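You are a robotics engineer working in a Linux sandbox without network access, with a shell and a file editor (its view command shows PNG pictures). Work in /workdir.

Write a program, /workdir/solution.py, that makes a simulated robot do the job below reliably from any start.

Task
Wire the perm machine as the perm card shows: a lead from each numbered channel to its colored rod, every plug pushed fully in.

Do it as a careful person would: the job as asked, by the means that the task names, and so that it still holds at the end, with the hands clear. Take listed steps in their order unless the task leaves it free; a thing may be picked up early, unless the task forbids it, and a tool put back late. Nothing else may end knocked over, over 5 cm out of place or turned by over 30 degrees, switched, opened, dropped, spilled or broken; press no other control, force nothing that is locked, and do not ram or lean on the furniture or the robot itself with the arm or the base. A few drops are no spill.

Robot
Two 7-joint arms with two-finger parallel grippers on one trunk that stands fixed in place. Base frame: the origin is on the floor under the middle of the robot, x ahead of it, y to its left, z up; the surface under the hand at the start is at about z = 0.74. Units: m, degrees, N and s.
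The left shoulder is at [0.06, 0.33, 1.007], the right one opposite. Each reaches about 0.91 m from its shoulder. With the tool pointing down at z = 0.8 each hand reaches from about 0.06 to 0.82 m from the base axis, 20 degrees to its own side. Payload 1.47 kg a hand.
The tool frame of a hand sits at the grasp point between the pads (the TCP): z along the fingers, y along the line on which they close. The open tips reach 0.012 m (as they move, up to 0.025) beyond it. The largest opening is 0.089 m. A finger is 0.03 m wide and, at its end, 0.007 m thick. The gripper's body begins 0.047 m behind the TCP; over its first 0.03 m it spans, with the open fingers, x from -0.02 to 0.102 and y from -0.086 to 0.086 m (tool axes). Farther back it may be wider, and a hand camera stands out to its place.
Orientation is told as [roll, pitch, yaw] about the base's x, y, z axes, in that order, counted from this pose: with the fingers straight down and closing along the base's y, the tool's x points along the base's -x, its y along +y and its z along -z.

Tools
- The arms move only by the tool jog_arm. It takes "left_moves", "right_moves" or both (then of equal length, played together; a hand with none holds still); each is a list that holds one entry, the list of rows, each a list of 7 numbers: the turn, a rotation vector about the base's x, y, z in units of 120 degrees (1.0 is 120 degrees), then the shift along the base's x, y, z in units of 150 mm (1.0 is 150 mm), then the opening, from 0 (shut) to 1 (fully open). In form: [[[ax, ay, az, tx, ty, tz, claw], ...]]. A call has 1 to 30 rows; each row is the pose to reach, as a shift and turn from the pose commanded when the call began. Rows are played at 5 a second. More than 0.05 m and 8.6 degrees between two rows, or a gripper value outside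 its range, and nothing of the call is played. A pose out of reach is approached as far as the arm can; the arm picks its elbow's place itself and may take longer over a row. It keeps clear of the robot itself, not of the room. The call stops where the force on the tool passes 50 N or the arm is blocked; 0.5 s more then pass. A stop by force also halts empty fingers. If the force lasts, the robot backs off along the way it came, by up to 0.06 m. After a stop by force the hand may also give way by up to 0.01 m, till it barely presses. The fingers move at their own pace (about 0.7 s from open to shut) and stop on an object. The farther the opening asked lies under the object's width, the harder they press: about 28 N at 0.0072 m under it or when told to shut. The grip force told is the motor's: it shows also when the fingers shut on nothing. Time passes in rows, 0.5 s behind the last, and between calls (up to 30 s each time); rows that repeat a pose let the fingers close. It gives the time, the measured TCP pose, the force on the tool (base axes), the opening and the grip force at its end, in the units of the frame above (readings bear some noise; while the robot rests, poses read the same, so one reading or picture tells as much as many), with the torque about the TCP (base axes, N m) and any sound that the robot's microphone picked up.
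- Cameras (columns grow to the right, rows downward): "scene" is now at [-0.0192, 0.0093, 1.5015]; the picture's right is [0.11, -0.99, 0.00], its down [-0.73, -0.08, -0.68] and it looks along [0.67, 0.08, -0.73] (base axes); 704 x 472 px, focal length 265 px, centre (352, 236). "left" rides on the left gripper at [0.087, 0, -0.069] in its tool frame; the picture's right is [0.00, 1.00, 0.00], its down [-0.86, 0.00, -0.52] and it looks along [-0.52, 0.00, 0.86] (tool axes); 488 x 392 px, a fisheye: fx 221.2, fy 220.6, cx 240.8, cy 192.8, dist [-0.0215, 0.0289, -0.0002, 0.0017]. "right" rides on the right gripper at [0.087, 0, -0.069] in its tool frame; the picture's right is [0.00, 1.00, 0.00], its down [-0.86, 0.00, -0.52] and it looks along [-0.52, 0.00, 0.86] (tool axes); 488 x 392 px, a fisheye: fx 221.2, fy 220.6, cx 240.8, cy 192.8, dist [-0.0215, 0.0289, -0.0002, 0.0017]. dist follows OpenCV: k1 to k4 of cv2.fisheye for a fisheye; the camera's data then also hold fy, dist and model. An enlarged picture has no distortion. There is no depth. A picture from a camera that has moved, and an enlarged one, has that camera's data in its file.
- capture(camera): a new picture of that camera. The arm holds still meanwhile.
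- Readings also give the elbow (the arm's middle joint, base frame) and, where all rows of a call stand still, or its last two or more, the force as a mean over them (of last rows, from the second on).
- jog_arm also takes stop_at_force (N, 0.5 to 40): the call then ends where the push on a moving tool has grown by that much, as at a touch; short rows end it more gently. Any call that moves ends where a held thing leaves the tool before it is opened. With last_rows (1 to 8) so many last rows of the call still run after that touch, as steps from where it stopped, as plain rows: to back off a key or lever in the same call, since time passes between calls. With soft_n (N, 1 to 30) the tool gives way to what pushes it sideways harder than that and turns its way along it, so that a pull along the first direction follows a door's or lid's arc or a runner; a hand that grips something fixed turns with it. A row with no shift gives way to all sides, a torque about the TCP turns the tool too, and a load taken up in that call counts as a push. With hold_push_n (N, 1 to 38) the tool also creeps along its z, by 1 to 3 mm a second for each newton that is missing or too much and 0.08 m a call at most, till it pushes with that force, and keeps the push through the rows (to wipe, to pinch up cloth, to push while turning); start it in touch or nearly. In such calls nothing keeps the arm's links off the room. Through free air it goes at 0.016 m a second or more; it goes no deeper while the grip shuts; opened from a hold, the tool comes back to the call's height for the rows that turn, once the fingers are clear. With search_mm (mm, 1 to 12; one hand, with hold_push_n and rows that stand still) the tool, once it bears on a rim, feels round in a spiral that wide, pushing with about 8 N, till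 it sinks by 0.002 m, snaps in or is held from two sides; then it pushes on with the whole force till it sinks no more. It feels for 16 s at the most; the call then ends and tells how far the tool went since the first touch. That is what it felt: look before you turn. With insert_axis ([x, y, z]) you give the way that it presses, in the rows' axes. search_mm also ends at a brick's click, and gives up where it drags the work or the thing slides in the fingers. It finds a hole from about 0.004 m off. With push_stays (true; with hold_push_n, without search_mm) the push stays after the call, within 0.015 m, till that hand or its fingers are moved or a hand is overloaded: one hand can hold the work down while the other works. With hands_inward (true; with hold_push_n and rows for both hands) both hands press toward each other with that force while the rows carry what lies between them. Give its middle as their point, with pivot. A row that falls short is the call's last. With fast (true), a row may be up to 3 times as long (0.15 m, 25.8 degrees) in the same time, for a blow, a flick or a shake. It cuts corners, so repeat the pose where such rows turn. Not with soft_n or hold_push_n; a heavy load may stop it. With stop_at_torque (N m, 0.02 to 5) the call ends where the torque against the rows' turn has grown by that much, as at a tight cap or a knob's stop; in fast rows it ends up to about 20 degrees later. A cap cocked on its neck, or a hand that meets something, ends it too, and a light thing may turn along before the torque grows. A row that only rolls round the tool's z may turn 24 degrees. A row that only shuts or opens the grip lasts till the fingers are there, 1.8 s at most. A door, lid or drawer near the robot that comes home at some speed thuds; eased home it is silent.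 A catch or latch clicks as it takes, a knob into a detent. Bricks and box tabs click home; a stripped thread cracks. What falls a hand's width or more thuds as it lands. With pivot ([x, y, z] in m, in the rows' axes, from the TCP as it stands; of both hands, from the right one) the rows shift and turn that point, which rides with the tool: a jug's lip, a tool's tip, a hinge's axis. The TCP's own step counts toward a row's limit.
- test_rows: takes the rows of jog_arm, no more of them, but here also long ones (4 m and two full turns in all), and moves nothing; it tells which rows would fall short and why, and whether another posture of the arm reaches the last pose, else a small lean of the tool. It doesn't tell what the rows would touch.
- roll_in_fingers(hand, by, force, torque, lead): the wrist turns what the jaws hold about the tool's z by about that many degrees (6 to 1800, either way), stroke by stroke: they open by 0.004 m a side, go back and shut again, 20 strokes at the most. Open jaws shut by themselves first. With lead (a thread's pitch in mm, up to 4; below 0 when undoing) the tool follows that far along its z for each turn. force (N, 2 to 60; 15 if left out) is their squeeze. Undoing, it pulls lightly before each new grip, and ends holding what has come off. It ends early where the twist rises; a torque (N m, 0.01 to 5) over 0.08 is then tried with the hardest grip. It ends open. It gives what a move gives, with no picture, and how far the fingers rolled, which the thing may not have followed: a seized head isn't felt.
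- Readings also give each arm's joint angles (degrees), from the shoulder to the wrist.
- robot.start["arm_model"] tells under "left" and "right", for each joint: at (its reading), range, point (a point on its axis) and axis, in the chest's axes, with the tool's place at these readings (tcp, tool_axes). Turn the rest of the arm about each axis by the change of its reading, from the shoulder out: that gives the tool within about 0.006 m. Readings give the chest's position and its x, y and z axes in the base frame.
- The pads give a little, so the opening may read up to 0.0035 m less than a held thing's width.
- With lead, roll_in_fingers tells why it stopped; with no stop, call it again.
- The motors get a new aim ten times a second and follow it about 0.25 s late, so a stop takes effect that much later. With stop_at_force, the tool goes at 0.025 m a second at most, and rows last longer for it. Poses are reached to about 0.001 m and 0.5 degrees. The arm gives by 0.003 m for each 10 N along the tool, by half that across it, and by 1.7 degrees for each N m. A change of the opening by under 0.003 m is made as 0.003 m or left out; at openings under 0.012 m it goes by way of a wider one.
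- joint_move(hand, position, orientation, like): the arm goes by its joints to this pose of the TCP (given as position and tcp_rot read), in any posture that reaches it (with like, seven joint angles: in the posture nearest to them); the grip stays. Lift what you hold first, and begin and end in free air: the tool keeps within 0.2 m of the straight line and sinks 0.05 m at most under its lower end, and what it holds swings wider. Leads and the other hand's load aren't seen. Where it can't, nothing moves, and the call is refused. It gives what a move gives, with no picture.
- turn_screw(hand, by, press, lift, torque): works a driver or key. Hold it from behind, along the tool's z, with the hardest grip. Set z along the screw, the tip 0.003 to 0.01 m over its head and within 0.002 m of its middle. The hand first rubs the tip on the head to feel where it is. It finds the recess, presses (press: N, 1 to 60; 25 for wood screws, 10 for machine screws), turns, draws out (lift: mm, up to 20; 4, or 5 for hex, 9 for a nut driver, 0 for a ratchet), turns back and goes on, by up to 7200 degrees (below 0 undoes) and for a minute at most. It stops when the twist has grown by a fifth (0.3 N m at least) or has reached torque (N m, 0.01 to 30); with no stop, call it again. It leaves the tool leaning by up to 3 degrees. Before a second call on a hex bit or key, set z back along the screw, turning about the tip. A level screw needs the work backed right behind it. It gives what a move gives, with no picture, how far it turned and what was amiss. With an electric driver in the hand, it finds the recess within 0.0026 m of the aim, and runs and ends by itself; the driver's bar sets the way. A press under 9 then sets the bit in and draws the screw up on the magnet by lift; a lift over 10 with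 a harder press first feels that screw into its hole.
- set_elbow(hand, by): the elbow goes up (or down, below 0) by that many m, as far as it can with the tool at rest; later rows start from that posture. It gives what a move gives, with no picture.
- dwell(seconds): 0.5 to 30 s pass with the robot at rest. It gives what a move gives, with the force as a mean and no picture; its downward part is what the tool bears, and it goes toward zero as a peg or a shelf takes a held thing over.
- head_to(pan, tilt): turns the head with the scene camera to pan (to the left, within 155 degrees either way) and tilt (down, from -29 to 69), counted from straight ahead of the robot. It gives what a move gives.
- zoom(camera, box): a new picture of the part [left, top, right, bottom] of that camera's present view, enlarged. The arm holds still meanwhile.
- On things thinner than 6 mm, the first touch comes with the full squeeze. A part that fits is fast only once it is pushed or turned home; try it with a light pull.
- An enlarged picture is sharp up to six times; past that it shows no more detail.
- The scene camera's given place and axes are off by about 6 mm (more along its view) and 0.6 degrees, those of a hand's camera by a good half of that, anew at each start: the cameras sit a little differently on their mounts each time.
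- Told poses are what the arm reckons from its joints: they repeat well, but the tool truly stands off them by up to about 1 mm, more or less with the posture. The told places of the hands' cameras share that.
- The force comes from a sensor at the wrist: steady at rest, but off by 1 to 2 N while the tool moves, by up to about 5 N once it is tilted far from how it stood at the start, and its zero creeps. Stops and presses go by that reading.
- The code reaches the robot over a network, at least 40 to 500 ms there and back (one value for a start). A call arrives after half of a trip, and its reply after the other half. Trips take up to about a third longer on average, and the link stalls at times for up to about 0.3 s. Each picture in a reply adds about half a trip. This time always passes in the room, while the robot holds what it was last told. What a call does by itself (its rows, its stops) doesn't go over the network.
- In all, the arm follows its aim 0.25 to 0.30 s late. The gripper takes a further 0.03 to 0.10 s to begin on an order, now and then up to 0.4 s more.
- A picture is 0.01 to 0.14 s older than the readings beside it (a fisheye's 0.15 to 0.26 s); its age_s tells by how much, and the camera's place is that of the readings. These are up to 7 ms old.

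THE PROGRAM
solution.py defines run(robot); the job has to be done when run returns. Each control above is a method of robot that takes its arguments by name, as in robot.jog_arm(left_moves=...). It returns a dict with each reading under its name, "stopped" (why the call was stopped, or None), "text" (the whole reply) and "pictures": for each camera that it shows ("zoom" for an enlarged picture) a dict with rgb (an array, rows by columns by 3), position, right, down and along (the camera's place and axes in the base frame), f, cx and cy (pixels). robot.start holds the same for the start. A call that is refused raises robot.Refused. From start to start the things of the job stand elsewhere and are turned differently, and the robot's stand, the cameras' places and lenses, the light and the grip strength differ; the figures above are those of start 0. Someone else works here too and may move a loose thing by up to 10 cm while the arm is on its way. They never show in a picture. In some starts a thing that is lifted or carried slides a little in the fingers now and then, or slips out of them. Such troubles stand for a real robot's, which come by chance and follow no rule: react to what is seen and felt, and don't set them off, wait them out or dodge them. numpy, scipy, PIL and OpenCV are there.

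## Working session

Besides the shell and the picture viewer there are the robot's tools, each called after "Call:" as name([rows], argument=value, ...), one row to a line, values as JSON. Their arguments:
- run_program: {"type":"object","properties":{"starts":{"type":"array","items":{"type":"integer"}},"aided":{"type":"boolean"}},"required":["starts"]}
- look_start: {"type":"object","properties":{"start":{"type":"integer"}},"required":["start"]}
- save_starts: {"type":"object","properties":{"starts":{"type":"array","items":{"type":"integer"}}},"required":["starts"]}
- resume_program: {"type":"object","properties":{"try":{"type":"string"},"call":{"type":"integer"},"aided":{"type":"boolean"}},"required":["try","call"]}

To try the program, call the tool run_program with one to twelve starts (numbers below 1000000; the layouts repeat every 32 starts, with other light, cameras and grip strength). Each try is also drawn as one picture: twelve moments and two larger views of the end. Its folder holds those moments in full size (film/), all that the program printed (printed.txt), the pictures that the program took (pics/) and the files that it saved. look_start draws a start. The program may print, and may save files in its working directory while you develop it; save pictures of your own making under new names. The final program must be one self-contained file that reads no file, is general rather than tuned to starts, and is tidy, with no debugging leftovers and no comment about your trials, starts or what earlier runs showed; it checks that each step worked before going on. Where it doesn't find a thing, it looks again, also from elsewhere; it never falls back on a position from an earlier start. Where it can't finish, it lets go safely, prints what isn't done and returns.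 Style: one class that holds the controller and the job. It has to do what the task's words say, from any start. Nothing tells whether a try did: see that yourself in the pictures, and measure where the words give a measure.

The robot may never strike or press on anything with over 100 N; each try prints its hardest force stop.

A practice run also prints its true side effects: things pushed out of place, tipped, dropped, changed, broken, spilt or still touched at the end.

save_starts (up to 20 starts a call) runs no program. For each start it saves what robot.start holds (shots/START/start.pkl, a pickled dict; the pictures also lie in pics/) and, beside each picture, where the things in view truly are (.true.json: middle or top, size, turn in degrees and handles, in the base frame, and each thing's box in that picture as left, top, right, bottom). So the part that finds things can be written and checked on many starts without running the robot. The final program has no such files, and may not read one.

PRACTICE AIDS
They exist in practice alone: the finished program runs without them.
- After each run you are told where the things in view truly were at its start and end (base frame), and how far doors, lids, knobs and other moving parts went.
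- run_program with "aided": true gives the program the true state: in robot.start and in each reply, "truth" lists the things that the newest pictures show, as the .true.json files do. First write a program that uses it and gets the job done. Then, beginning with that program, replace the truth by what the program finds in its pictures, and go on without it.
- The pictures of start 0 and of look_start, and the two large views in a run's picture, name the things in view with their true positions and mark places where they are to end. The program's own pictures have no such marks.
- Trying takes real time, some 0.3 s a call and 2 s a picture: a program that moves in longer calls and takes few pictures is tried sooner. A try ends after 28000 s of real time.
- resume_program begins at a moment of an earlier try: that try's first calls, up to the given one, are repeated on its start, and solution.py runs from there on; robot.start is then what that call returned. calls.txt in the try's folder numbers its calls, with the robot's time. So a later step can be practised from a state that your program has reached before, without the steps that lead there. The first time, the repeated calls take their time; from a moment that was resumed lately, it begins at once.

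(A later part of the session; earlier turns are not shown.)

```bash
cd /workdir && cat src/30_equipment.py src/40_table.py
```

```text
    # ------------------------------------------------------------------ machine, rods and card

    @staticmethod
    def even_row(points, values, spans, slack):
        """The strongest set of JACKS evenly spaced points, from left to right, or None."""
        best, found, shares = 0.0, None, np.linspace(0, 1, JACKS)[:, None]
        for start in points:
            offsets = points - start
            lengths = np.linalg.norm(offsets, axis=1)
            for offset in offsets[(lengths > spans[0]) & (lengths < spans[1]) & (offsets[:, 0] > abs(offsets[:, 1]))]:
                distances = np.linalg.norm((start + shares * offset)[:, None] - points, axis=2)
                nearest, errors = distances.argmin(1), distances.min(1) / slack
                score = np.exp(np.log(values[nearest]).mean() - (errors ** 2).mean())
                if errors.max() < 1 and score > best:
                    best, found = score, nearest
        return found

    def row_of(self, jacks):
        return Record(jacks=jacks, middle=jacks.mean(0), heading=self.heading(jacks[0] - jacks[-1]) - 90)

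    def spot_rows(self, views):
        """The jacks of the machine (dark discs) and of the rods (dark dots in colour), roughly."""
        sheet = self.level_sheet(views, np.array([0.65, 0.05, TABLE + JACK_HEIGHT]), 0, (1.3, 0.6), 0.001)
        smooth = cv2.GaussianBlur(sheet.rgb, (0, 0), 1)
        coloured = np.median(self.around(1 - smooth.min(2) / (smooth.max(2) + 1), 6), 0) > 0.12
        rows = {}
        for hand, score in (("left", self.spots(sheet.rgb.mean(2), 12, 3.0)),
                            ("right", self.spots(sheet.rgb.max(2), 6, 1.2) * coloured)):
            lines, columns = np.nonzero((score == ndimage.maximum_filter(score, 9)) & (score > 0.2))
            order = np.argsort(-score[lines, columns])[:200]
            pixels = np.column_stack([columns, lines])[order]
            found = self.even_row(pixels, score[lines, columns][order], (180, 330), 5)
            if found is None:
                return None
            rows[hand] = self.row_of(self.point(sheet, pixels[found]))
        return rows

    def read_card(self, views, rods):
        """For each channel, counted from the left as it is numbered, which rod has the card's colour."""
        ahead, right = self.way(rods.heading), self.way(rods.heading - 90)
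        sheet = self.sheet(views, rods.middle + ahead * 0.18 + UP * 0.06, right, -UP, (0.8, 0.3), 0.001)
        level = np.log(cv2.GaussianBlur(sheet.rgb, (0, 0), 0.8) + 15)
        slope = np.hypot(cv2.Sobel(level, -1, 1, 0), cv2.Sobel(level, -1, 0, 1)).max(2) / 8
        for limit in (0.035, 0.05, 0.025):
            labels, _ = ndimage.label(ndimage.binary_opening((slope < limit) & sheet.seen, iterations=2))
            patches = []
            for k, box in enumerate(ndimage.find_objects(labels), 1):
                inside = labels[box] == k
                pixels = np.argwhere(inside)[:, ::-1] + [box[1].start, box[0].start]
                middle, size, _ = cv2.minAreaRect(np.float32(pixels))
                if (6 < min(size) < 40 and 40 < max(size) < 130 and inside.shape[0] > inside.shape[1]
                        and len(pixels) > 0.8 * size[0] * size[1]):
                    patches.append((middle, len(pixels), np.median(sheet.rgb[box][inside], 0)))
            if len(patches) < JACKS:
                continue
            middles, areas, colours = map(np.array, zip(*patches))
            tints = np.log(colours + 15) - np.log(colours + 15).mean(1, keepdims=True)
            unlike = np.linalg.norm(tints - np.median(tints, 0), axis=1) + 0.02
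            found = self.even_row(middles, areas * unlike, (180, 420), 9)
            if found is None:
                continue
            top = self.level_sheet(views, rods.middle + ahead * 0.012 + UP * 0.008, rods.heading, (0.4, 0.03), 0.001)
            seen = [np.median(top.rgb[10:21, int(j) - 3:int(j) + 4].reshape(-1, 3), 0)
                    for j in self.pixel(top, rods.jacks)[:, 0]]
            rod_tints = np.log(np.add(seen, 15)) - np.log(np.add(seen, 15)).mean(1, keepdims=True)
            cost = np.linalg.norm((tints[found] - tints[found].mean(0))[:, None] - (rod_tints - rod_tints.mean(0)), axis=2)
            rod_of = linear_sum_assignment(cost)[1]
            if (cost.argmin(1) == rod_of).sum() >= JACKS - 1:
                return rod_of.tolist()
        return None

    def find_equipment(self):
        """The rows of jacks, roughly, the card's wiring, and the view in which they were seen."""
        area = np.array([[x, y, z] for x, z in ((0.42, TABLE), (0.95, TABLE + 0.2)) for y in (-0.5, 0.55)])
        for pan, tilt in ((5, 52), (0, 46), (15, 50), (-12, 50)):
            self.reply = self.robot.head_to(pan=pan, tilt=tilt)
            views = self.scene_views(area)
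            rows = self.spot_rows(views)
            rod_of = rows and self.read_card(views, rows["right"])
            if rod_of:
                return rows, rod_of, views[0]
        raise self.Setback("the machine, the rods and the card were not all found")

    def finger_edges(self, hand, views):
        """Where the outline of the open fingertips is seen: points in tool axes, pixels and normals."""
        place, axes = self.pose(hand)
        view = views[-1]
        image = np.mean([np.float32(v.rgb).mean(2) for v in views], 0)
        points, inner = [], []
        for side, t in product((1, -1), np.linspace(0, 1, 7)):
            for (x, y, z), inward in (((FINGER_HALF, 0.0475 + 0.003 * t, 0.012), (0, 0, -1)),
                                      ((FINGER_HALF, 0.0514, 0.009 - 0.005 * t), (0, -1, 0)),
                                      ((0.010 - 0.020 * t, 0.0444, 0.011), (0, 1, 0))):
                points.append([x, y * side, z])
                inner.append(np.multiply(inward, [1, side, 1]))
        points, inner = np.array(points), np.array(inner)
        runs = np.tile([[0, 1, 0], [0, 0, 1], [1, 0, 0]], (len(points) // 3, 1))

        def at(local, mount):
            return self.project(view, place + local @ axes.T, mount)

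        def normals(mount):
            tangent = at(points + runs * 0.001, mount) - at(points, mount)
            normal = tangent[:, ::-1] * [1, -1] / np.linalg.norm(tangent, axis=1, keepdims=True)
            return normal * np.sign(((at(points, mount) - at(points + inner * 0.001, mount)) * normal).sum(1))[:, None]

        normal, smooth = normals(np.zeros(6)), np.log(cv2.GaussianBlur(image, (0, 0), 1.5) + 40)
        trials = [np.append(shift, [0, 0, 0]) for shift in product(np.arange(-0.009, 0.0091, 0.001), repeat=3)]
        pixels = np.array([at(points, mount) for mount in trials]) - 0.5
        contrast = self.sample(smooth, pixels + 2 * normal) - self.sample(smooth, pixels - 2 * normal)
        start = pixels[contrast.mean(1).argmax()]
        steps = np.linspace(-4, 4, 33)
        profile = self.sample(image, start[:, None] + steps[:, None] * normal[:, None])
        low, high = profile[:, :5].mean(1, keepdims=True), profile[:, -5:].mean(1, keepdims=True)
        edge = 4 - 8 * np.clip((profile - low) / np.maximum(high - low, 1), 0, 1).mean(1)
        good = (high > 1.5 * low)[:, 0]
        return (place + points @ axes.T)[good], (start + edge[:, None] * normal + 0.5)[good], normal[good]

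    def jack_marks(self, hand, view, row):
        """The pixels at which a view shows round dark spots of a jack's size."""
        grain = (0.009 if hand == "left" else 0.003) / 12
        sheet = self.sheet([view], row.middle, self.way(row.heading - 90), -UP, (0.34, 0.11), grain)
        bright = sheet.rgb.max(2)
        score = self.spots(bright, 19, 4.0) * ndimage.minimum_filter(sheet.seen, 45)
        distance, marks = np.hypot(*np.mgrid[-24:25, -24:25]), [[-1e3, -1e3]]
        for i, j in np.argwhere((score == ndimage.maximum_filter(score, 25)) & (score > 0.35)):
            near = cv2.getRectSubPix(bright, (49, 49), (int(j), int(i)))
            low, high = np.percentile(near[distance < 9], 25), np.percentile(near[abs(distance - 18) < 2], 40)
            labels, _ = ndimage.label(ndimage.binary_fill_holes((near < (low + high) / 2) & (distance < 22)))
            spot = (labels == labels[24, 24]) & (labels > 0)
            if not 200 < spot.sum() < 800:
                continue
            pixels = np.argwhere(spot)[:, ::-1]
            spread = np.sqrt(np.linalg.eigvalsh(np.cov(pixels.T)))
            if spread[0] > 0.6 * spread[1] and spot.sum() > 0.93 * 4 * np.pi * spread.prod():
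                marks.append(self.project(view, self.point(sheet, pixels.mean(0) + [j - 24, i - 24])))
        return np.array(marks)

    def fit_row(self, hand, views, fingers):
        """The row of jacks and the camera's mount that explain the views, or None."""
        row, shares = self.rows[hand], np.linspace(0, 1, JACKS)[:, None]
        points, pixels, normals = fingers
        marks = [self.jack_marks(hand, view, row) for view in views]

        def misses(jacks, mount):
            offsets = [self.project(view, jacks, mount)[..., None, :] - found for view, found in zip(views, marks)]
            return np.array([np.take_along_axis(o, (o ** 2).sum(-1, keepdims=True).argmin(-2, keepdims=True), -2)[..., 0, :]
                             for o in offsets])

        def jacks(unknown):
            return unknown[6:9] + shares * (unknown[9:] - unknown[6:9])

        def errors(unknown, used):
            outline = ((self.project(views[-1], points, unknown[:6]) - pixels) * normals).sum(1)
            return np.concatenate([outline, misses(jacks(unknown), unknown[:6])[used].ravel(),
                                   unknown[:3] / 0.01, unknown[3:6] / 0.1, (unknown[8::3] - TABLE - JACK_HEIGHT) / 0.0002])

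        across = np.arange(-0.03, 0.031, 0.002)
        shifts = np.array(list(product(across, across, (-0.005, 0.0, 0.005))))
        votes = np.exp(-(misses(row.jacks + shifts[:, None], np.zeros(6)) ** 2).sum(-1) / 50).sum((0, 2))
        unknown = np.concatenate([np.zeros(6), *(row.jacks[[0, -1]] + shifts[votes.argmax()])])
        for slack in (9, 3):
            used = np.linalg.norm(misses(jacks(unknown), unknown[:6]), axis=-1) < slack
            unknown = least_squares(errors, unknown, args=(used,), loss="soft_l1", f_scale=0.5,
                                    x_scale=[0.001] * 3 + [0.2] * 3 + [0.001] * 6).x
        if len(points) < 25 or used.sum() < 12 or not used.any(0).all() or np.abs(unknown[:3]).max() > 0.015:
            return None
        return self.row_of(jacks(unknown) * [1, 1, 0] + UP * (TABLE + JACK_HEIGHT)), unknown[:6]

    def measure_row(self, hand, higher):
        """Measure a row of jacks, and how the hand's camera sits, from several places before the row."""
        row, views = self.rows[hand], []
        self.opening[hand] = FULL_OPENING
        for across, back, up in ((0.09, 0.12, 0.07), (0.06, 0.07, 0.06), (0.0, 0.11, 0.10),
                                 (-0.06, 0.07, 0.06), (-0.09, 0.12, 0.07)):
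            place = row.middle + self.way(row.heading + 90) * across * OUTWARD[hand] - self.way(row.heading) * back
            self.travel({hand: (place + UP * (up + higher), self.tool(row.heading))})
            views.append(self.zoom(hand, [120, 120, 360, 360]))
        fitted = self.fit_row(hand, views, self.finger_edges(hand, views))
        if fitted:
            self.rows[hand], self.mount[hand] = fitted
        return bool(fitted)

    def learn_equipment(self):
        """Find the equipment from the head, measure it with the hands, and correct the head's camera by it."""
        self.park()
        self.rows, rod_of, view = self.find_equipment()
        pixels = self.project(view, np.vstack([self.rows[hand].jacks for hand in HANDS]))
        for hand in HANDS:
            measured = self.measure_row(hand, 0.0) or self.measure_row(hand, 0.02)
            self.park()
            if not measured:
                raise self.Setback("a row of jacks could not be measured")
        jacks = np.vstack([self.rows[hand].jacks for hand in HANDS])

        def errors(mount):
            misses = (self.project(view, jacks, mount) - pixels) / view.f / 0.001
            return np.concatenate([misses.ravel(), mount[:3] / 0.005, mount[3:] / 0.4])

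        self.mount["scene"] = least_squares(errors, np.zeros(6), x_scale=[0.001] * 3 + [0.1] * 3).x
        self.rod_of = rod_of

    # ------------------------------------------------------------------ leads on the table

    def table_sheet(self, views, middle, size, grain):
        """The table from above, marked where it is bare, dark like a plug or light like a cord."""
        sheet = self.level_sheet(views, np.append(middle[:2], TABLE + PLUG_RADIUS), 0, size, grain)
        hidden = np.uint8(~sheet.seen)
        for origin, axes, low, high in self.blocks():
            corners = origin + np.array(list(product(*zip(np.subtract(low, 0.002), np.add(high, 0.002))))) @ axes.T
            above = sheet.eye[2] - sheet.origin[2]
            scale = above / np.clip(sheet.eye[2] - corners[:, 2:], 0.02, above)
            shadow = self.pixel(sheet, sheet.eye + (corners - sheet.eye) * scale)
            cv2.fillConvexPoly(hidden, cv2.convexHull(np.int32(shadow)), 1)
        sheet.seen = hidden == 0
        rgb = cv2.GaussianBlur(sheet.rgb, (0, 0), 0.6) + 2
        colour = np.median(rgb[sheet.seen], 0) if sheet.seen.any() else np.ones(3)
        ratio = np.log(rgb / colour)
        level = ratio.mean(2)
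        bare = (np.abs(ratio - level[..., None]).max(2) < 0.1) & (np.abs(level) < 0.6) & sheet.seen
        sheet.bare = ndimage.binary_erosion(bare, iterations=int(0.002 / grain))

        def smooth(image):
            small = cv2.resize(np.float32(image), None, fx=grain / 0.004, fy=grain / 0.004, interpolation=cv2.INTER_AREA)
            return cv2.resize(cv2.GaussianBlur(small, (0, 0), 5), image.shape[::-1])

        ratio -= (smooth(sheet.bare * level) / (smooth(sheet.bare) + 1e-3))[..., None]
        brightness = np.exp(ratio[..., colour.argmax()])
        dark = np.clip((0.68 - brightness) / 0.2, 0, 1)
        if grain < 0.0008 and colour.max() > 1.15 * colour.min():
            # Seen from near, a shadow keeps the table's tint and a plug does not.
            grey = cv2.GaussianBlur(ratio[..., colour.argmin()] - ratio[..., colour.argmax()], (0, 0), 1)
            grey = np.clip(2.5 * grey / np.log(colour.max() / colour.min()) - 0.75, 0, 1)
            dark = 0.35 * dark + 0.65 * grey * np.clip((0.9 - brightness) / 0.2, 0, 1)
        sheet.dark = np.float32(dark * sheet.seen)
        sheet.light = np.float32(np.clip(ratio[..., colour.argmin()], -0.3, None) * sheet.seen)
        return sheet

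    def outline(self, sheet, place, heading, grow=0.0):
        """The silhouette of a plug as convex polygons, in pixels from its middle."""
        ray, angles = place - sheet.eye, np.arange(16)[:, None] * np.pi / 8
        circle = self.way(heading + 90) * np.cos(angles) + UP * np.sin(angles)
        for part in (((SHOULDER + grow, PLUG_RADIUS), (-SHOULDER - grow, PLUG_RADIUS)),
                     ((-SHOULDER, 0.004), (-TAIL - grow, 0.0028))):
            points = np.vstack([self.way(heading) * along + (radius + grow) * circle for along, radius in part])
            points -= points[:, 2:] * ray / ray[2]
            yield cv2.convexHull(np.float32(self.pixel(sheet, sheet.origin + points)))[:, 0]

    def pattern(self, sheet, place, heading):
        """A filter that gives 1 on a dark plug with nothing dark round it."""
        half, stamps = int(0.034 / sheet.grain), []
        for grow in (0.0, 0.003):
            fine = np.zeros((8 * half + 4,) * 2, np.uint8)
            for polygon in self.outline(sheet, place, heading, grow):
                cv2.fillConvexPoly(fine, np.int32(((polygon + half + 0.5) * 4 - 0.5) * 16), 255, cv2.LINE_8, 4)
            stamps.append(np.float32(cv2.resize(fine, (2 * half + 1,) * 2, interpolation=cv2.INTER_AREA)))
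        inside, rim = stamps[0], stamps[1] - stamps[0]
        return inside / inside.sum() - 0.6 * rim / rim.sum()

    def fit_plug(self, sheet, dark, place, headings, reach):
        """The plug that fits best near a place."""
        half, centre = int(0.034 / sheet.grain) + int(reach / sheet.grain), np.round(self.pixel(sheet, place))
        patch = cv2.getRectSubPix(dark, (2 * half + 1,) * 2, tuple(centre))
        scores = np.array([cv2.matchTemplate(patch, self.pattern(sheet, place, h), cv2.TM_CCORR) for h in headings])
        excess = np.clip(scores - scores.max() + 0.02, 0, None)
        labels, _ = ndimage.label(excess)
        peak = np.array(ndimage.center_of_mass(excess * (labels == labels.flat[scores.argmax()])))
        return Record(place=self.point(sheet, centre + peak[:0:-1] - (scores.shape[1] - 1) / 2), score=scores.max(),
                      heading=self.wrap(float(np.interp(peak[0], np.arange(len(headings)), headings))))

    def find_plugs(self, sheet):
        """The loose plugs on a sheet: dark, of the right shape, and with a cord at the thin end."""
        middle, headings = self.point(sheet, np.array(sheet.dark.shape[::-1]) / 2), np.arange(0, 360, 10)
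        dark, plugs = sheet.dark.copy(), []
        score = np.zeros_like(dark)
        for heading in headings:
            score = np.maximum(score, cv2.filter2D(dark, -1, self.pattern(sheet, middle, heading)))
        peaks = np.argwhere((score == ndimage.maximum_filter(score, int(0.009 / sheet.grain))) & (score > 0.42))
        for peak in peaks[np.argsort(-score[tuple(peaks.T)])][:40]:
            plug = self.fit_plug(sheet, dark, self.point(sheet, peak[::-1]), headings, 0.008)
            if plug.score < 0.45:
                continue
            plug = self.fit_plug(sheet, dark, plug.place, plug.heading + np.arange(-10, 11, 2), 0.003)
            behind = (plug.place - np.linspace(0.027, 0.036, 4)[:, None, None] * self.way(plug.heading)
                      + np.linspace(-0.004, 0.004, 9)[:, None] * self.way(plug.heading + 90))
            if plug.score > 0.55 and self.sample(sheet.light, self.pixel(sheet, behind)).max(1).mean() > 0.3:
                plugs.append(plug)
                for polygon in self.outline(sheet, plug.place, plug.heading):
                    cv2.fillConvexPoly(dark, np.int32(np.round(polygon + self.pixel(sheet, plug.place))), 0.2)
        return plugs

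    @staticmethod
    def cord_prices(sheet, count=24):
        """For each direction and pixel, how unlike a cord that runs that way the sheet is."""
        half = int(0.009 / sheet.grain)
        y, x = np.mgrid[-half:half + 1, -half:half + 1] * sheet.grain
        ridges = []
        for angle in np.arange(count) * np.pi / count:
            along, across = x * np.cos(angle) + y * np.sin(angle), y * np.cos(angle) - x * np.sin(angle)
            core, flank = (np.exp(-(along / 0.004) ** 2 / 2 - (across / width) ** 2 / 2) for width in (0.001, 0.003))
            ridges.append(cv2.filter2D(sheet.light, -1, np.float32(core / core.sum() - 0.7 * flank / flank.sum())))
        usual = np.percentile(np.max(ridges, 0)[(sheet.light > 0.45) & sheet.top], 75)
        return 3 * np.clip(1 - np.array(ridges) / np.float32(usual), 0, 1) ** 2

    def trace_cords(self, sheet, plugs, stride=0.004):
        """Follow smooth light lines from each plug: {(plug, plug reached): [(cost, length), ...]}."""
        prices = self.cord_prices(sheet)
        count, lines, columns = prices.shape
        tails = self.pixel(sheet, np.array([plug.place - self.way(plug.heading) * TAIL for plug in plugs]))
        pins = self.pixel(sheet, sheet.origin + sheet.grain * np.array([self.way(plug.heading) for plug in plugs]))
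        sides = pins[:, ::-1] * [-1, 1]
        bends, found = np.radians([-24, -14, -7, -3, 0, 3, 7, 14, 24]), {}
        for first in range(len(plugs)):
            ends = tails[first] + np.outer(np.arange(-3, 4) * 0.001 / sheet.grain, sides[first])
            angles, costs = np.full(7, np.arctan2(-pins[first, 1], -pins[first, 0])), np.zeros(7)
            for length in np.arange(stride, 0.75, stride):
                angles = (angles[:, None] + bends).ravel()
                ways = np.column_stack([np.cos(angles), np.sin(angles)])
                ends = np.repeat(ends, len(bends), 0) + ways * stride / sheet.grain
                j, i = np.clip(np.round(ends), 0, [columns - 1, lines - 1]).astype(int).T
                way = np.round(angles * count / np.pi).astype(int)
                costs = (costs[:, None] + (bends / np.radians(14)) ** 2).ravel() + prices[way % count, i, j]
                order = np.argsort(costs)
                order = order[costs[order] < costs.min() + 20]
                states = ((i * columns + j) * 2 * count + way % (2 * count))[order]
                keep = order[np.sort(np.unique(states, return_index=True)[1])[:700]]
                ends, angles, costs = ends[keep], angles[keep], costs[keep]
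                if length < 0.38:
                    continue
                gaps = (tails - ends[:, None]) * sheet.grain
                ahead, aside = (gaps * pins).sum(2), (gaps * sides).sum(2)
                arrived = (np.abs(ahead - 0.003) < 0.0025) & (np.abs(aside) < 0.004) & (ways[keep] @ pins.T > 0.75)
                total = np.where(arrived, costs[:, None] + (aside / 0.002) ** 2, np.inf)
                for second in np.flatnonzero(arrived.any(0)):
                    best = total[:, second].argmin()
                    found.setdefault((first, second), []).append((total[best, second], length + ahead[best, second]))
        return found

    def pair_plugs(self, sheet, plugs):
        """Group the plugs into leads, which are all equally long."""
        if len(plugs) < 2:
            return []
        traces = self.trace_cords(sheet, plugs)

        def doubts(cord_length):
            table = np.full((len(plugs),) * 2, 300.0)
            for pair, ways in traces.items():
                costs, lengths = np.transpose(ways)
                table[pair] = min(300, (costs + 15 * np.log1p(((lengths - cord_length) / 0.005) ** 2)).min())
            return 0.7 * np.minimum(table, table.T) + 0.3 * np.maximum(table, table.T)

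        if self.cord_length is None:
            self.cord_length = min(np.arange(0.4, 0.75, 0.002), key=lambda length: doubts(length).min(1).sum())
        doubt = doubts(self.cord_length)
        places = np.array([plug.place for plug in plugs])
        apart = np.linalg.norm(places[:, None] - places, axis=2)
        doubt += 1000 * (apart > self.cord_length + 2 * TAIL + 0.02) + 20 * (apart < 0.3)
        for one, other in self.strangers:
            near = np.outer(*(np.linalg.norm(places - place, axis=1) < 0.03 for place in (one, other)))
            doubt += 500 * (near | near.T)

        @cache
        def best(rest):
            if len(rest) < 2:
                return 200 * len(rest), ()
            options = [(200 + best(rest[1:])[0], best(rest[1:])[1])]
            for k in range(1, len(rest)):
                cost, pairs = best(rest[1:k] + rest[k + 1:])
                options.append((cost + doubt[rest[0], rest[k]], pairs + ((rest[0], rest[k]),)))
            return min(options)

        return [Record(plugs=dict(zip(HANDS, sorted((plugs[a], plugs[b]), key=lambda plug: -plug.place[1]))),
                       doubt=doubt[a, b]) for a, b in best(tuple(range(len(plugs))))[1]]

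    def search(self, known):
        """Look over the table with the hands' cameras for plugs that are not among the known ones."""
        top, found = np.float32(cv2.erode(np.uint8(self.table.top), np.ones((61, 61)), borderValue=0)), []
        for hand in HANDS:
            for back, left in ((0.1, 0.18), (0.1, 0.42), (0.26, 0.42), (0.26, 0.18)):
                spot = self.bench(back, left * OUTWARD[hand])
                self.travel({hand: (spot + UP * 0.22, self.tool(self.across(hand)))})
                sheet = self.table_sheet([self.zoom(hand, [130, 10, 350, 230])], spot, (0.4, 0.4), 0.001)
                found += [plug for plug in self.find_plugs(sheet) if self.on_bench(plug.place)[0] > 0
                          and self.sample(top, self.pixel(self.table, plug.place[None]))[0] > 0.5]
            self.park()
        for plug in sorted(found, key=lambda plug: -plug.score):
            if all(np.linalg.norm(plug.place - other.place) > 0.02 for other in known):
                known = known + [plug]
        return known

    def survey(self):
        """With the arms out of the way, find the loose plugs and the leads that they form."""
        self.park()
        area = np.array([self.bench(back, left) for back in (-0.05, 0.39) for left in (-0.55, 0.55)])
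        sheet = self.table = self.table_sheet(self.scene_views(area), self.bench(0.17), (1.3, 0.56), 0.001)
        wide = cv2.findNonZero(cv2.erode(np.uint8(sheet.bare), np.ones((25, 25))))
        if wide is None:
            raise self.Setback("the table was not seen")
        top = cv2.fillConvexPoly(np.zeros(sheet.bare.shape, np.uint8), cv2.convexHull(wide), 1)
        sheet.top = cv2.dilate(top, np.ones((31, 31))) > 0
        sheet.dark *= sheet.top
        sheet.plugs = self.find_plugs(sheet)[:2 * JACKS + 2]
        loose = sum(JACKS - len(jacks) for jacks in self.seated.values())
        if len(sheet.plugs) < loose and (self.unfinished() or not sheet.plugs):
            sheet.plugs = self.search(sheet.plugs)[:loose]
        return self.pair_plugs(sheet, sheet.plugs)
```

```bash
cd /workdir && cat src/50_grasp.py src/60_wire.py
```

```text
    # ------------------------------------------------------------------ taking and laying down plugs

    def look_at(self, hand, plug):
        """Hover over a plug and measure it with the hand's camera."""
        self.opening[hand] = 0.03
        pose = (plug.place + UP * 0.085, self.tool(plug.heading))
        while self.room(*pose, 0.03) < 0.015:
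            pose = (pose[0] + UP * 0.01, pose[1])
        self.travel({hand: pose})
        sheet = self.table_sheet([self.zoom(hand, [170, 115, 310, 255])], plug.place, (0.12, 0.12), 0.0004)
        sheet.plugs = self.find_plugs(sheet)
        alike = [seen for seen in sheet.plugs if np.linalg.norm(seen.place - plug.place) < 0.025
                 and abs(self.wrap(seen.heading - plug.heading)) < 45]
        if not alike:
            raise self.Setback("a plug was not where the head had seen it")
        return sheet, min(alike, key=lambda seen: np.linalg.norm(seen.place - plug.place))

    def clutter(self, sheet, plug):
        """How high other things lie round a plug, on a grid along it and across it."""
        along, across = np.arange(-0.04, 0.0401, 0.0005), np.arange(-0.025, 0.0251, 0.0005)
        points = plug.place + along[:, None, None] * self.way(plug.heading) + across[:, None] * self.way(plug.heading + 90)
        pixels = self.pixel(sheet, points)
        bodies = np.zeros(sheet.dark.shape, np.float32)
        for other in sheet.plugs:
            if other is not plug:
                for polygon in self.outline(sheet, other.place, other.heading):
                    cv2.fillConvexPoly(bodies, np.int32(polygon + self.pixel(sheet, other.place)), 1.0)
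        cords = ndimage.binary_opening(self.sample(sheet.light, pixels) > 0.3, iterations=1)
        heights = np.where(self.sample(bodies, pixels) > 0.5, 2 * PLUG_RADIUS, cords * CORD)
        body = (np.abs(along) < SHOULDER - 0.003)[:, None] & (np.abs(across) < PLUG_RADIUS)
        covered = (cords & body).sum(1) >= 6
        heights[covered] = np.maximum(heights[covered], cords[covered] * 2 * PLUG_RADIUS)
        heights[covered, len(across) // 2 - 17] = heights[covered, len(across) // 2 + 17] = 2 * PLUG_RADIUS
        return along, across, heights

    def plan_grasp(self, sheet, plug, failures):
        """The best way to take a plug, or None. Only a square grasp from the bare table is good for plugging in.

        Near the machine the hand rolls away from it, and beside a cord the fingers stop on top of that.
        After a failure another part of the plug is tried.
        """
        along, across, heights = self.clutter(sheet, plug)
        wish, plans = (0.0105, 0.0075, -0.012, 0.018)[failures % 4], []
        for behind, opening in product((0.018, 0.013, 0.0105, 0.0075, 0.0, -0.006, -0.012, -0.018), (LOOSE_OPENING, 0.018)):
            under = heights[np.abs(along + behind) < FINGER_HALF + 0.001]
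            floor = under[:, (np.abs(across) > PLUG_RADIUS + 0.0007) & (np.abs(across) < opening / 2 + FINGER_END + 0.001)].max()
            for yaw, roll in product((0, 12, -12), (0, 10, -10, 17, -17, 24, -24)):
                square = not (yaw or roll or floor) and 0.004 < behind < 0.014
                cost = (abs(behind - wish) * (1500 if failures else 200) + (opening < LOOSE_OPENING)
                        + abs(yaw) * 0.6 + abs(roll) * 0.4 + floor * 2500 + 10 * (not square))
                plans.append(Record(cost=cost, square=square, behind=behind, floor=floor, roll=roll,
                                    heading=plug.heading + yaw, opening=opening + abs(yaw) * 0.0005))
        for plan in sorted(plans, key=lambda plan: plan.cost):
            axes, roll = self.tool(plan.heading, plan.roll), np.radians(abs(plan.roll))
            lowest = (plan.opening / 2 + FINGER_END) * np.sin(roll) + min(plan.floor, CORD)
            plan.depth = (PLUG_RADIUS - lowest) / np.cos(roll)
            plan.pose = (plug.place - self.way(plug.heading) * plan.behind - axes[:, 2] * (FINGER_TIP - plan.depth), axes)
            if plan.depth > -0.001 and self.room(*plan.pose, plan.opening) > 0.003:
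                return plan
        return None

    def touch_down(self, hand, pose):
        """Sink along the fingers till they touch, slowly near the pose; tells how far above it that was."""
        down = pose[1][:, 2]
        gaps = [*np.arange((pose[0] - self.aim[hand][0]) @ down - 0.003, 0.005, -0.003), *np.arange(0.005, -0.003, -0.0012)]
        self.play({hand: [(pose[0] - down * gap, pose[1]) for gap in gaps]}, stop_at_force=2.0)
        return (pose[0] - self.pose(hand)[0]) @ down

    def cord_start(self, view, middle, axis):
        """How far behind an expected plug's tail the dark plug ends and the light cord begins, or None."""
        steps, image = np.arange(-0.018, 0.0151, 0.0002), np.log(np.float32(view.rgb).mean(2) + 20)
        points = (middle + UP * CORD / 2 - (TAIL + steps)[:, None] * axis
                  + np.array([-0.001, 0.0, 0.001])[:, None, None] * np.cross(UP, axis))
        level = self.sample(image, self.project(view, points) - 0.5).max(0) - np.median(image[:len(image) // 3])
        rise = ndimage.gaussian_filter1d(level, 2.5, order=1, mode="nearest")
        edges = [i for i in range(25, len(steps) - 13)
                 if rise[i] > 0.05 and level[i - 25:i - 4].max() < -0.1 and level[i + 4:i + 13].mean() > 0.1]
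        return steps[max(edges, key=rise.__getitem__)] if edges else None

    def gauge(self, hand):
        """How far the held plug seems to sit behind its expected place in the fingers, or None."""
        view, (place, axes) = self.zoom(hand, [195, 165, 285, 255]), self.pose(hand)
        return self.cord_start(view, place + axes @ self.held[hand].middle, -axes[:, 0])

    def failures_at(self, plug):
        return sum(np.linalg.norm(place - plug.place) < 0.012 for place in self.troubles)

    def take(self, hand, plug):
        """Take a plug from the table and lift it; tells whether it is held fit for plugging in."""
        failures = self.failures_at(plug)
        self.troubles.append(plug.place)
        sheet, plug = self.look_at(hand, plug)
        plan = self.plan_grasp(sheet, plug, failures)
        if not plan:
            raise self.Setback("there is no room for the hand at a plug")
        place, axes = plan.pose
        self.opening[hand] = plan.opening
        self.travel({hand: (place - axes[:, 2] * 0.02, axes)})
        high = self.touch_down(hand, plan.pose)
        if plan.depth - high < min(plan.depth - 0.002, 0.001):
            raise self.Setback("the fingers landed on something")
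        floor = self.pose(hand)[0][2]
        closing = (plan.opening / 2 - PLUG_RADIUS) * np.sin(np.radians(abs(plan.roll)))
        self.grip(hand, 0.0, UP * (0.0004 - closing))
        if not 0.009 < self.width(hand) < 0.024:
            raise self.Setback("the fingers did not close on a plug")
        square = plan.square and abs(high) < 0.002 and abs(self.width(hand) - 2 * PLUG_RADIUS) < 0.0012
        depth = PLUG_RADIUS - (self.pose(hand)[0][2] - floor) if square else plan.depth - high
        held = self.held[hand] = Record(middle=np.array([-plan.behind, 0.0, FINGER_TIP - depth]))
        if square:
            back = self.gauge(hand)
            square = back is not None and abs(back) < 0.004
            held.middle[0] += back if square else 0.0
        if plan.roll:
            self.move({hand: self.shifted(hand, -axes[:, 2] * [1, 1, 0] * 0.04 + UP * 0.001)}, step=0.006)
        self.move({hand: self.shifted(hand, UP * 0.035 + axes[:, 0] * 0.008)}, step=0.012)
        if not self.held[hand]:
            raise self.Setback("a plug slipped out of the fingers")
        self.troubles.pop()
        return square

    def holding(self, hand, middle, heading):
        """The pose that puts the held plug's middle at a place, pointing along a heading."""
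        if not self.held[hand]:
            raise self.Setback("a plug slipped out of the fingers")
        axes = self.tool(heading)
        return middle - axes @ self.held[hand].middle, axes

    def free_spot(self, hand, wish):
        """The place nearest to a wish where the held plug can lie on bare table, within its cord's reach."""
        taken = cv2.blur(np.float32(~self.table.bare), (61, 41))
        spots = np.array([self.bench(back, left * OUTWARD[hand]) for back in np.arange(0.035, 0.32, 0.005)
                          for left in np.arange(0.16, 0.5, 0.01)])
        cost = (np.linalg.norm((spots - wish)[:, :2], axis=1) + 2 * self.sample(taken, self.pixel(self.table, spots))
                + 2 * np.maximum(self.burial(spots) + 0.015, 0))
        for end in (self.anchor(hand), self.pose(OTHER[hand])[0] if self.held[OTHER[hand]] else None):
            if end is not None:
                cost += 10 * np.maximum(np.linalg.norm(spots - end, axis=1) - self.cord_length + 0.02, 0)
        return next(spot for spot in spots[np.argsort(cost)]
                    if self.room(spot + UP * FINGER_TIP, self.tool(self.across(hand)), LOOSE_OPENING) > 0.02)

    def lay_down(self, hand, wish=None):
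        """Put the held plug on a free spot and take the hand away; gives the plug as it should lie."""
        spot = self.free_spot(hand, self.aim[hand][0] if wish is None else wish)
        plug = Record(place=spot + UP * PLUG_RADIUS, heading=self.across(hand))
        place, axes = self.holding(hand, plug.place, plug.heading)
        place[2] = max(place[2], TABLE + FINGER_TIP)
        self.travel({hand: (place + UP * 0.03, axes)}, step=0.02)
        self.touch_down(hand, (place, axes))
        self.let_go(hand)
        return plug

    def let_go(self, hand):
        self.held[hand] = None
        self.grip(hand, max(LOOSE_OPENING, self.width(hand) + 0.006))
        self.move({hand: self.shifted(hand, -self.aim[hand][1][:, 2] * 0.05)}, step=0.015)

    # ------------------------------------------------------------------ plugging in

    def tug(self, hands, anchor=None):
        """Pull two held plugs apart, or one away from a seated plug's tail; tells whether a cord joins them."""
        if anchor is None:
            back, left = self.on_bench(np.mean([self.aim[hand][0] for hand in hands], 0))
            origin = self.bench(np.clip(back, 0.085, 0.28), np.clip(left, -0.1, 0.1)) + UP * 0.05
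            headings, slack = {hand: self.across(hand) for hand in hands}, 0.02
        else:
            origin = anchor + UP * 0.015
            headings, slack = {hand: self.across(hand) + 20 * OUTWARD[hand] for hand in hands}, 0.06

        def poses(length):
            return {hand: self.holding(hand, origin + self.way(heading) * (length / len(hands) + TAIL), heading)
                    for hand, heading in headings.items()}

        self.travel(poses(self.cord_length - 2 * slack), step=0.02)
        zero = {hand: self.force(hand) for hand in hands}
        for length in np.arange(-slack, 0.04, 0.005) + self.cord_length:
            self.move(poses(length), step=0.005, rows=2)
            pulls = [(zero[hand] - self.force(hand)) @ self.way(headings[hand]) for hand in hands]
            if max(pulls) > 2.0:
                break
        self.move(poses(length - 0.05), step=0.012)
        return min(pulls) > 1.2

    def push(self, hand, line, limit, end):
        """Push along a jack's axis, step by step, with the tool held on a line.

        The arm gives under the load, also sideways; each step scales up what it gave in the last.
        Yields the depth and the load after each step, and stops at the load limit or the end depth.
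        """
        place, axes = line
        ahead, zero = -axes[:, 0], self.force(hand)
        depth, load, aside = (self.pose(hand)[0] - place) @ ahead, 0.0, np.zeros(3)
        for _ in range(25):
            lead, spin = self.aim[hand][0] - self.pose(hand)[0], self.turn_between(self.pose(hand)[1], self.aim[hand][1])
            step = 0.002 if load < 1.5 else min(0.0035, max(limit + 1 - load, 2) * 0.0005)
            if load > 6 and lead @ ahead > 0.002:
                growth = 1 + step / (lead @ ahead)
                lead, spin = (lead + 0.0003 * aside) * growth, spin * growth
            else:
                reach = max(lead @ ahead, 0) + step
                lead, spin = (ahead + UP * 0.4 * (load > 1.5)) * reach, axes[:, 1] * -150 * reach * (load > 1.5)
            finished = self.move({hand: (place + ahead * depth + lead, self.turn(spin) @ axes)})
            felt = self.force(hand) - zero
            depth, load = (self.pose(hand)[0] - place) @ ahead, -felt @ ahead
            aside = felt + ahead * load
            yield depth, load
            if load > limit or depth > end or not finished:
                return

    def ease(self, hand, axes):
        """Take the load off a hand without moving it."""
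        self.move({hand: (self.pose(hand)[0], axes)}, rows=2)

    def push_in_grip(self, hand, line):
        """Push the held plug from a line that starts with its pin at the jack.

        Tells how far it got: 'missed', 'started', 'snapped' or 'home'.
        """
        touch, last, snapped = None, -np.inf, False
        end = PIN + min(0.002, SHOULDER - self.held[hand].middle[0] - HAND_BACK)
        for depth, load in self.push(hand, line, 32.0, end):
            snapped |= "snap" in self.reply["text"]
            if touch is None and load > 1.5:
                touch = depth
            if not self.held[hand] or (touch is None and depth > 0.006):
                return "missed"
            if snapped and load > 17 and depth - last < 0.0005:
                return "home"
            if not snapped and load > 11 and depth - touch < 0.0007:
                return "missed"
            last = depth
        return "snapped" if snapped else "started"

    def push_from_behind(self, hand, k, snapped):
        """Shut the fingers behind the body of a plug that stands in its jack, and push it home."""
        row = self.rows[hand]
        axes, ahead = self.tool(row.heading), self.way(row.heading)
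        place = (row.jacks[k] + self.jack_error[hand] + UP * (FINGER_TIP - PLUG_RADIUS + 0.001)
                 - ahead * (2 * SHOULDER + FINGER_HALF))
        self.opening[hand] = LOOSE_OPENING
        self.go({hand: (place - ahead * 0.009, axes)}, step=0.01)
        self.grip(hand, 0.0)
        if self.width(hand) > 0.0045:
            last = -np.inf
            for depth, load in self.push(hand, (place, axes), 43.0, 0.003):
                snapped |= "snap" in self.reply["text"]
                if load > 20 and depth - last < 0.0005 and (snapped or depth > -0.0015):
                    break
                last = depth
            self.ease(hand, axes)
        self.grip(hand, LOOSE_OPENING)

    def standing_out(self, hand, k):
        """Look at a jack from above: by how much its plug stands out, or None if there is none."""
        row = self.rows[hand]
        ahead, middle = self.way(row.heading), row.jacks[k] + self.jack_error[hand] - self.way(row.heading) * SHOULDER
        for back in (0.03, 0.045):
            self.go({hand: (middle + UP * 0.075 - ahead * back, self.tool(row.heading))}, step=0.02)
            out = self.cord_start(self.zoom(hand, [190, 130, 290, 250]), middle, ahead)
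            if out is not None:
                return out
        return None

    def confirm(self, hand, k):
        """Check that a plug is home, and push it again if it stands out."""
        for pushes_left in (2, 1, 0):
            out = self.standing_out(hand, k)
            self.proud.discard((hand, k))
            if out is None:
                self.seated[hand].discard(k)
                raise self.Setback("a plug did not stay in its jack")
            self.seated[hand].add(k)
            if out < (0.002 if pushes_left == 2 else 0.003):
                return
            self.proud.add((hand, k))
            if pushes_left:
                self.push_from_behind(hand, k, snapped=out < 0.0045 and pushes_left == 2)

    def before(self, hand, k, gap, up=0.0):
        """The pose that holds the plug's pin a gap before a jack."""
        row = self.rows[hand]
        middle = row.jacks[k] + self.jack_error[hand] - self.way(row.heading) * (gap + PIN + SHOULDER) + UP * up
        return self.holding(hand, middle, row.heading)

    def check_grip(self, hand):
        """Make sure that the plug still sits in the fingers, and allow for a small slide."""
        slid = self.gauge(hand) if self.held[hand] else None
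        if slid is None or abs(slid) > 0.003 or abs(self.width(hand) - 2 * PLUG_RADIUS) > 0.0015:
            raise self.Setback("a plug slid or slipped in the fingers")
        self.held[hand].middle[0] += slid

    def plug_in(self, hand, k):
        """Push the held plug into a jack, feeling round for it if the pin meets the rim."""
        self.go({hand: self.before(hand, k, 0.015)}, step=0.02)
        self.check_grip(hand)
        for left, up in ((0, 0), (0, -1), (0, 1), (1, 0), (-1, 0), (0, -2), (1, -1), (-1, -1), (1, 1), (-1, 1)):
            place, axes = self.before(hand, k, 0.0)
            ahead, place = -axes[:, 0], place + (axes[:, 1] * left + UP * up) * 0.003
            self.go({hand: (place - ahead * 0.003, axes)}, step=0.006)
            result = self.push_in_grip(hand, (place, axes))
            self.ease(hand, axes)
            if result != "missed":
                break
            self.move({hand: (place - ahead * 0.005, axes)}, step=0.004)
        else:
            raise self.Setback("a pin did not find its jack")
        aside = (self.pose(hand)[0] - self.before(hand, k, 0.0)[0]) @ axes[:, 1]
        self.jack_error[hand] += 0.5 * np.clip(aside, -0.002, 0.002) * axes[:, 1]
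        self.held[hand] = None
        self.seated[hand].add(k)
        self.grip(hand, LOOSE_OPENING)
        if result != "home":
            self.push_from_behind(hand, k, snapped=result == "snapped")
        self.confirm(hand, k)
```

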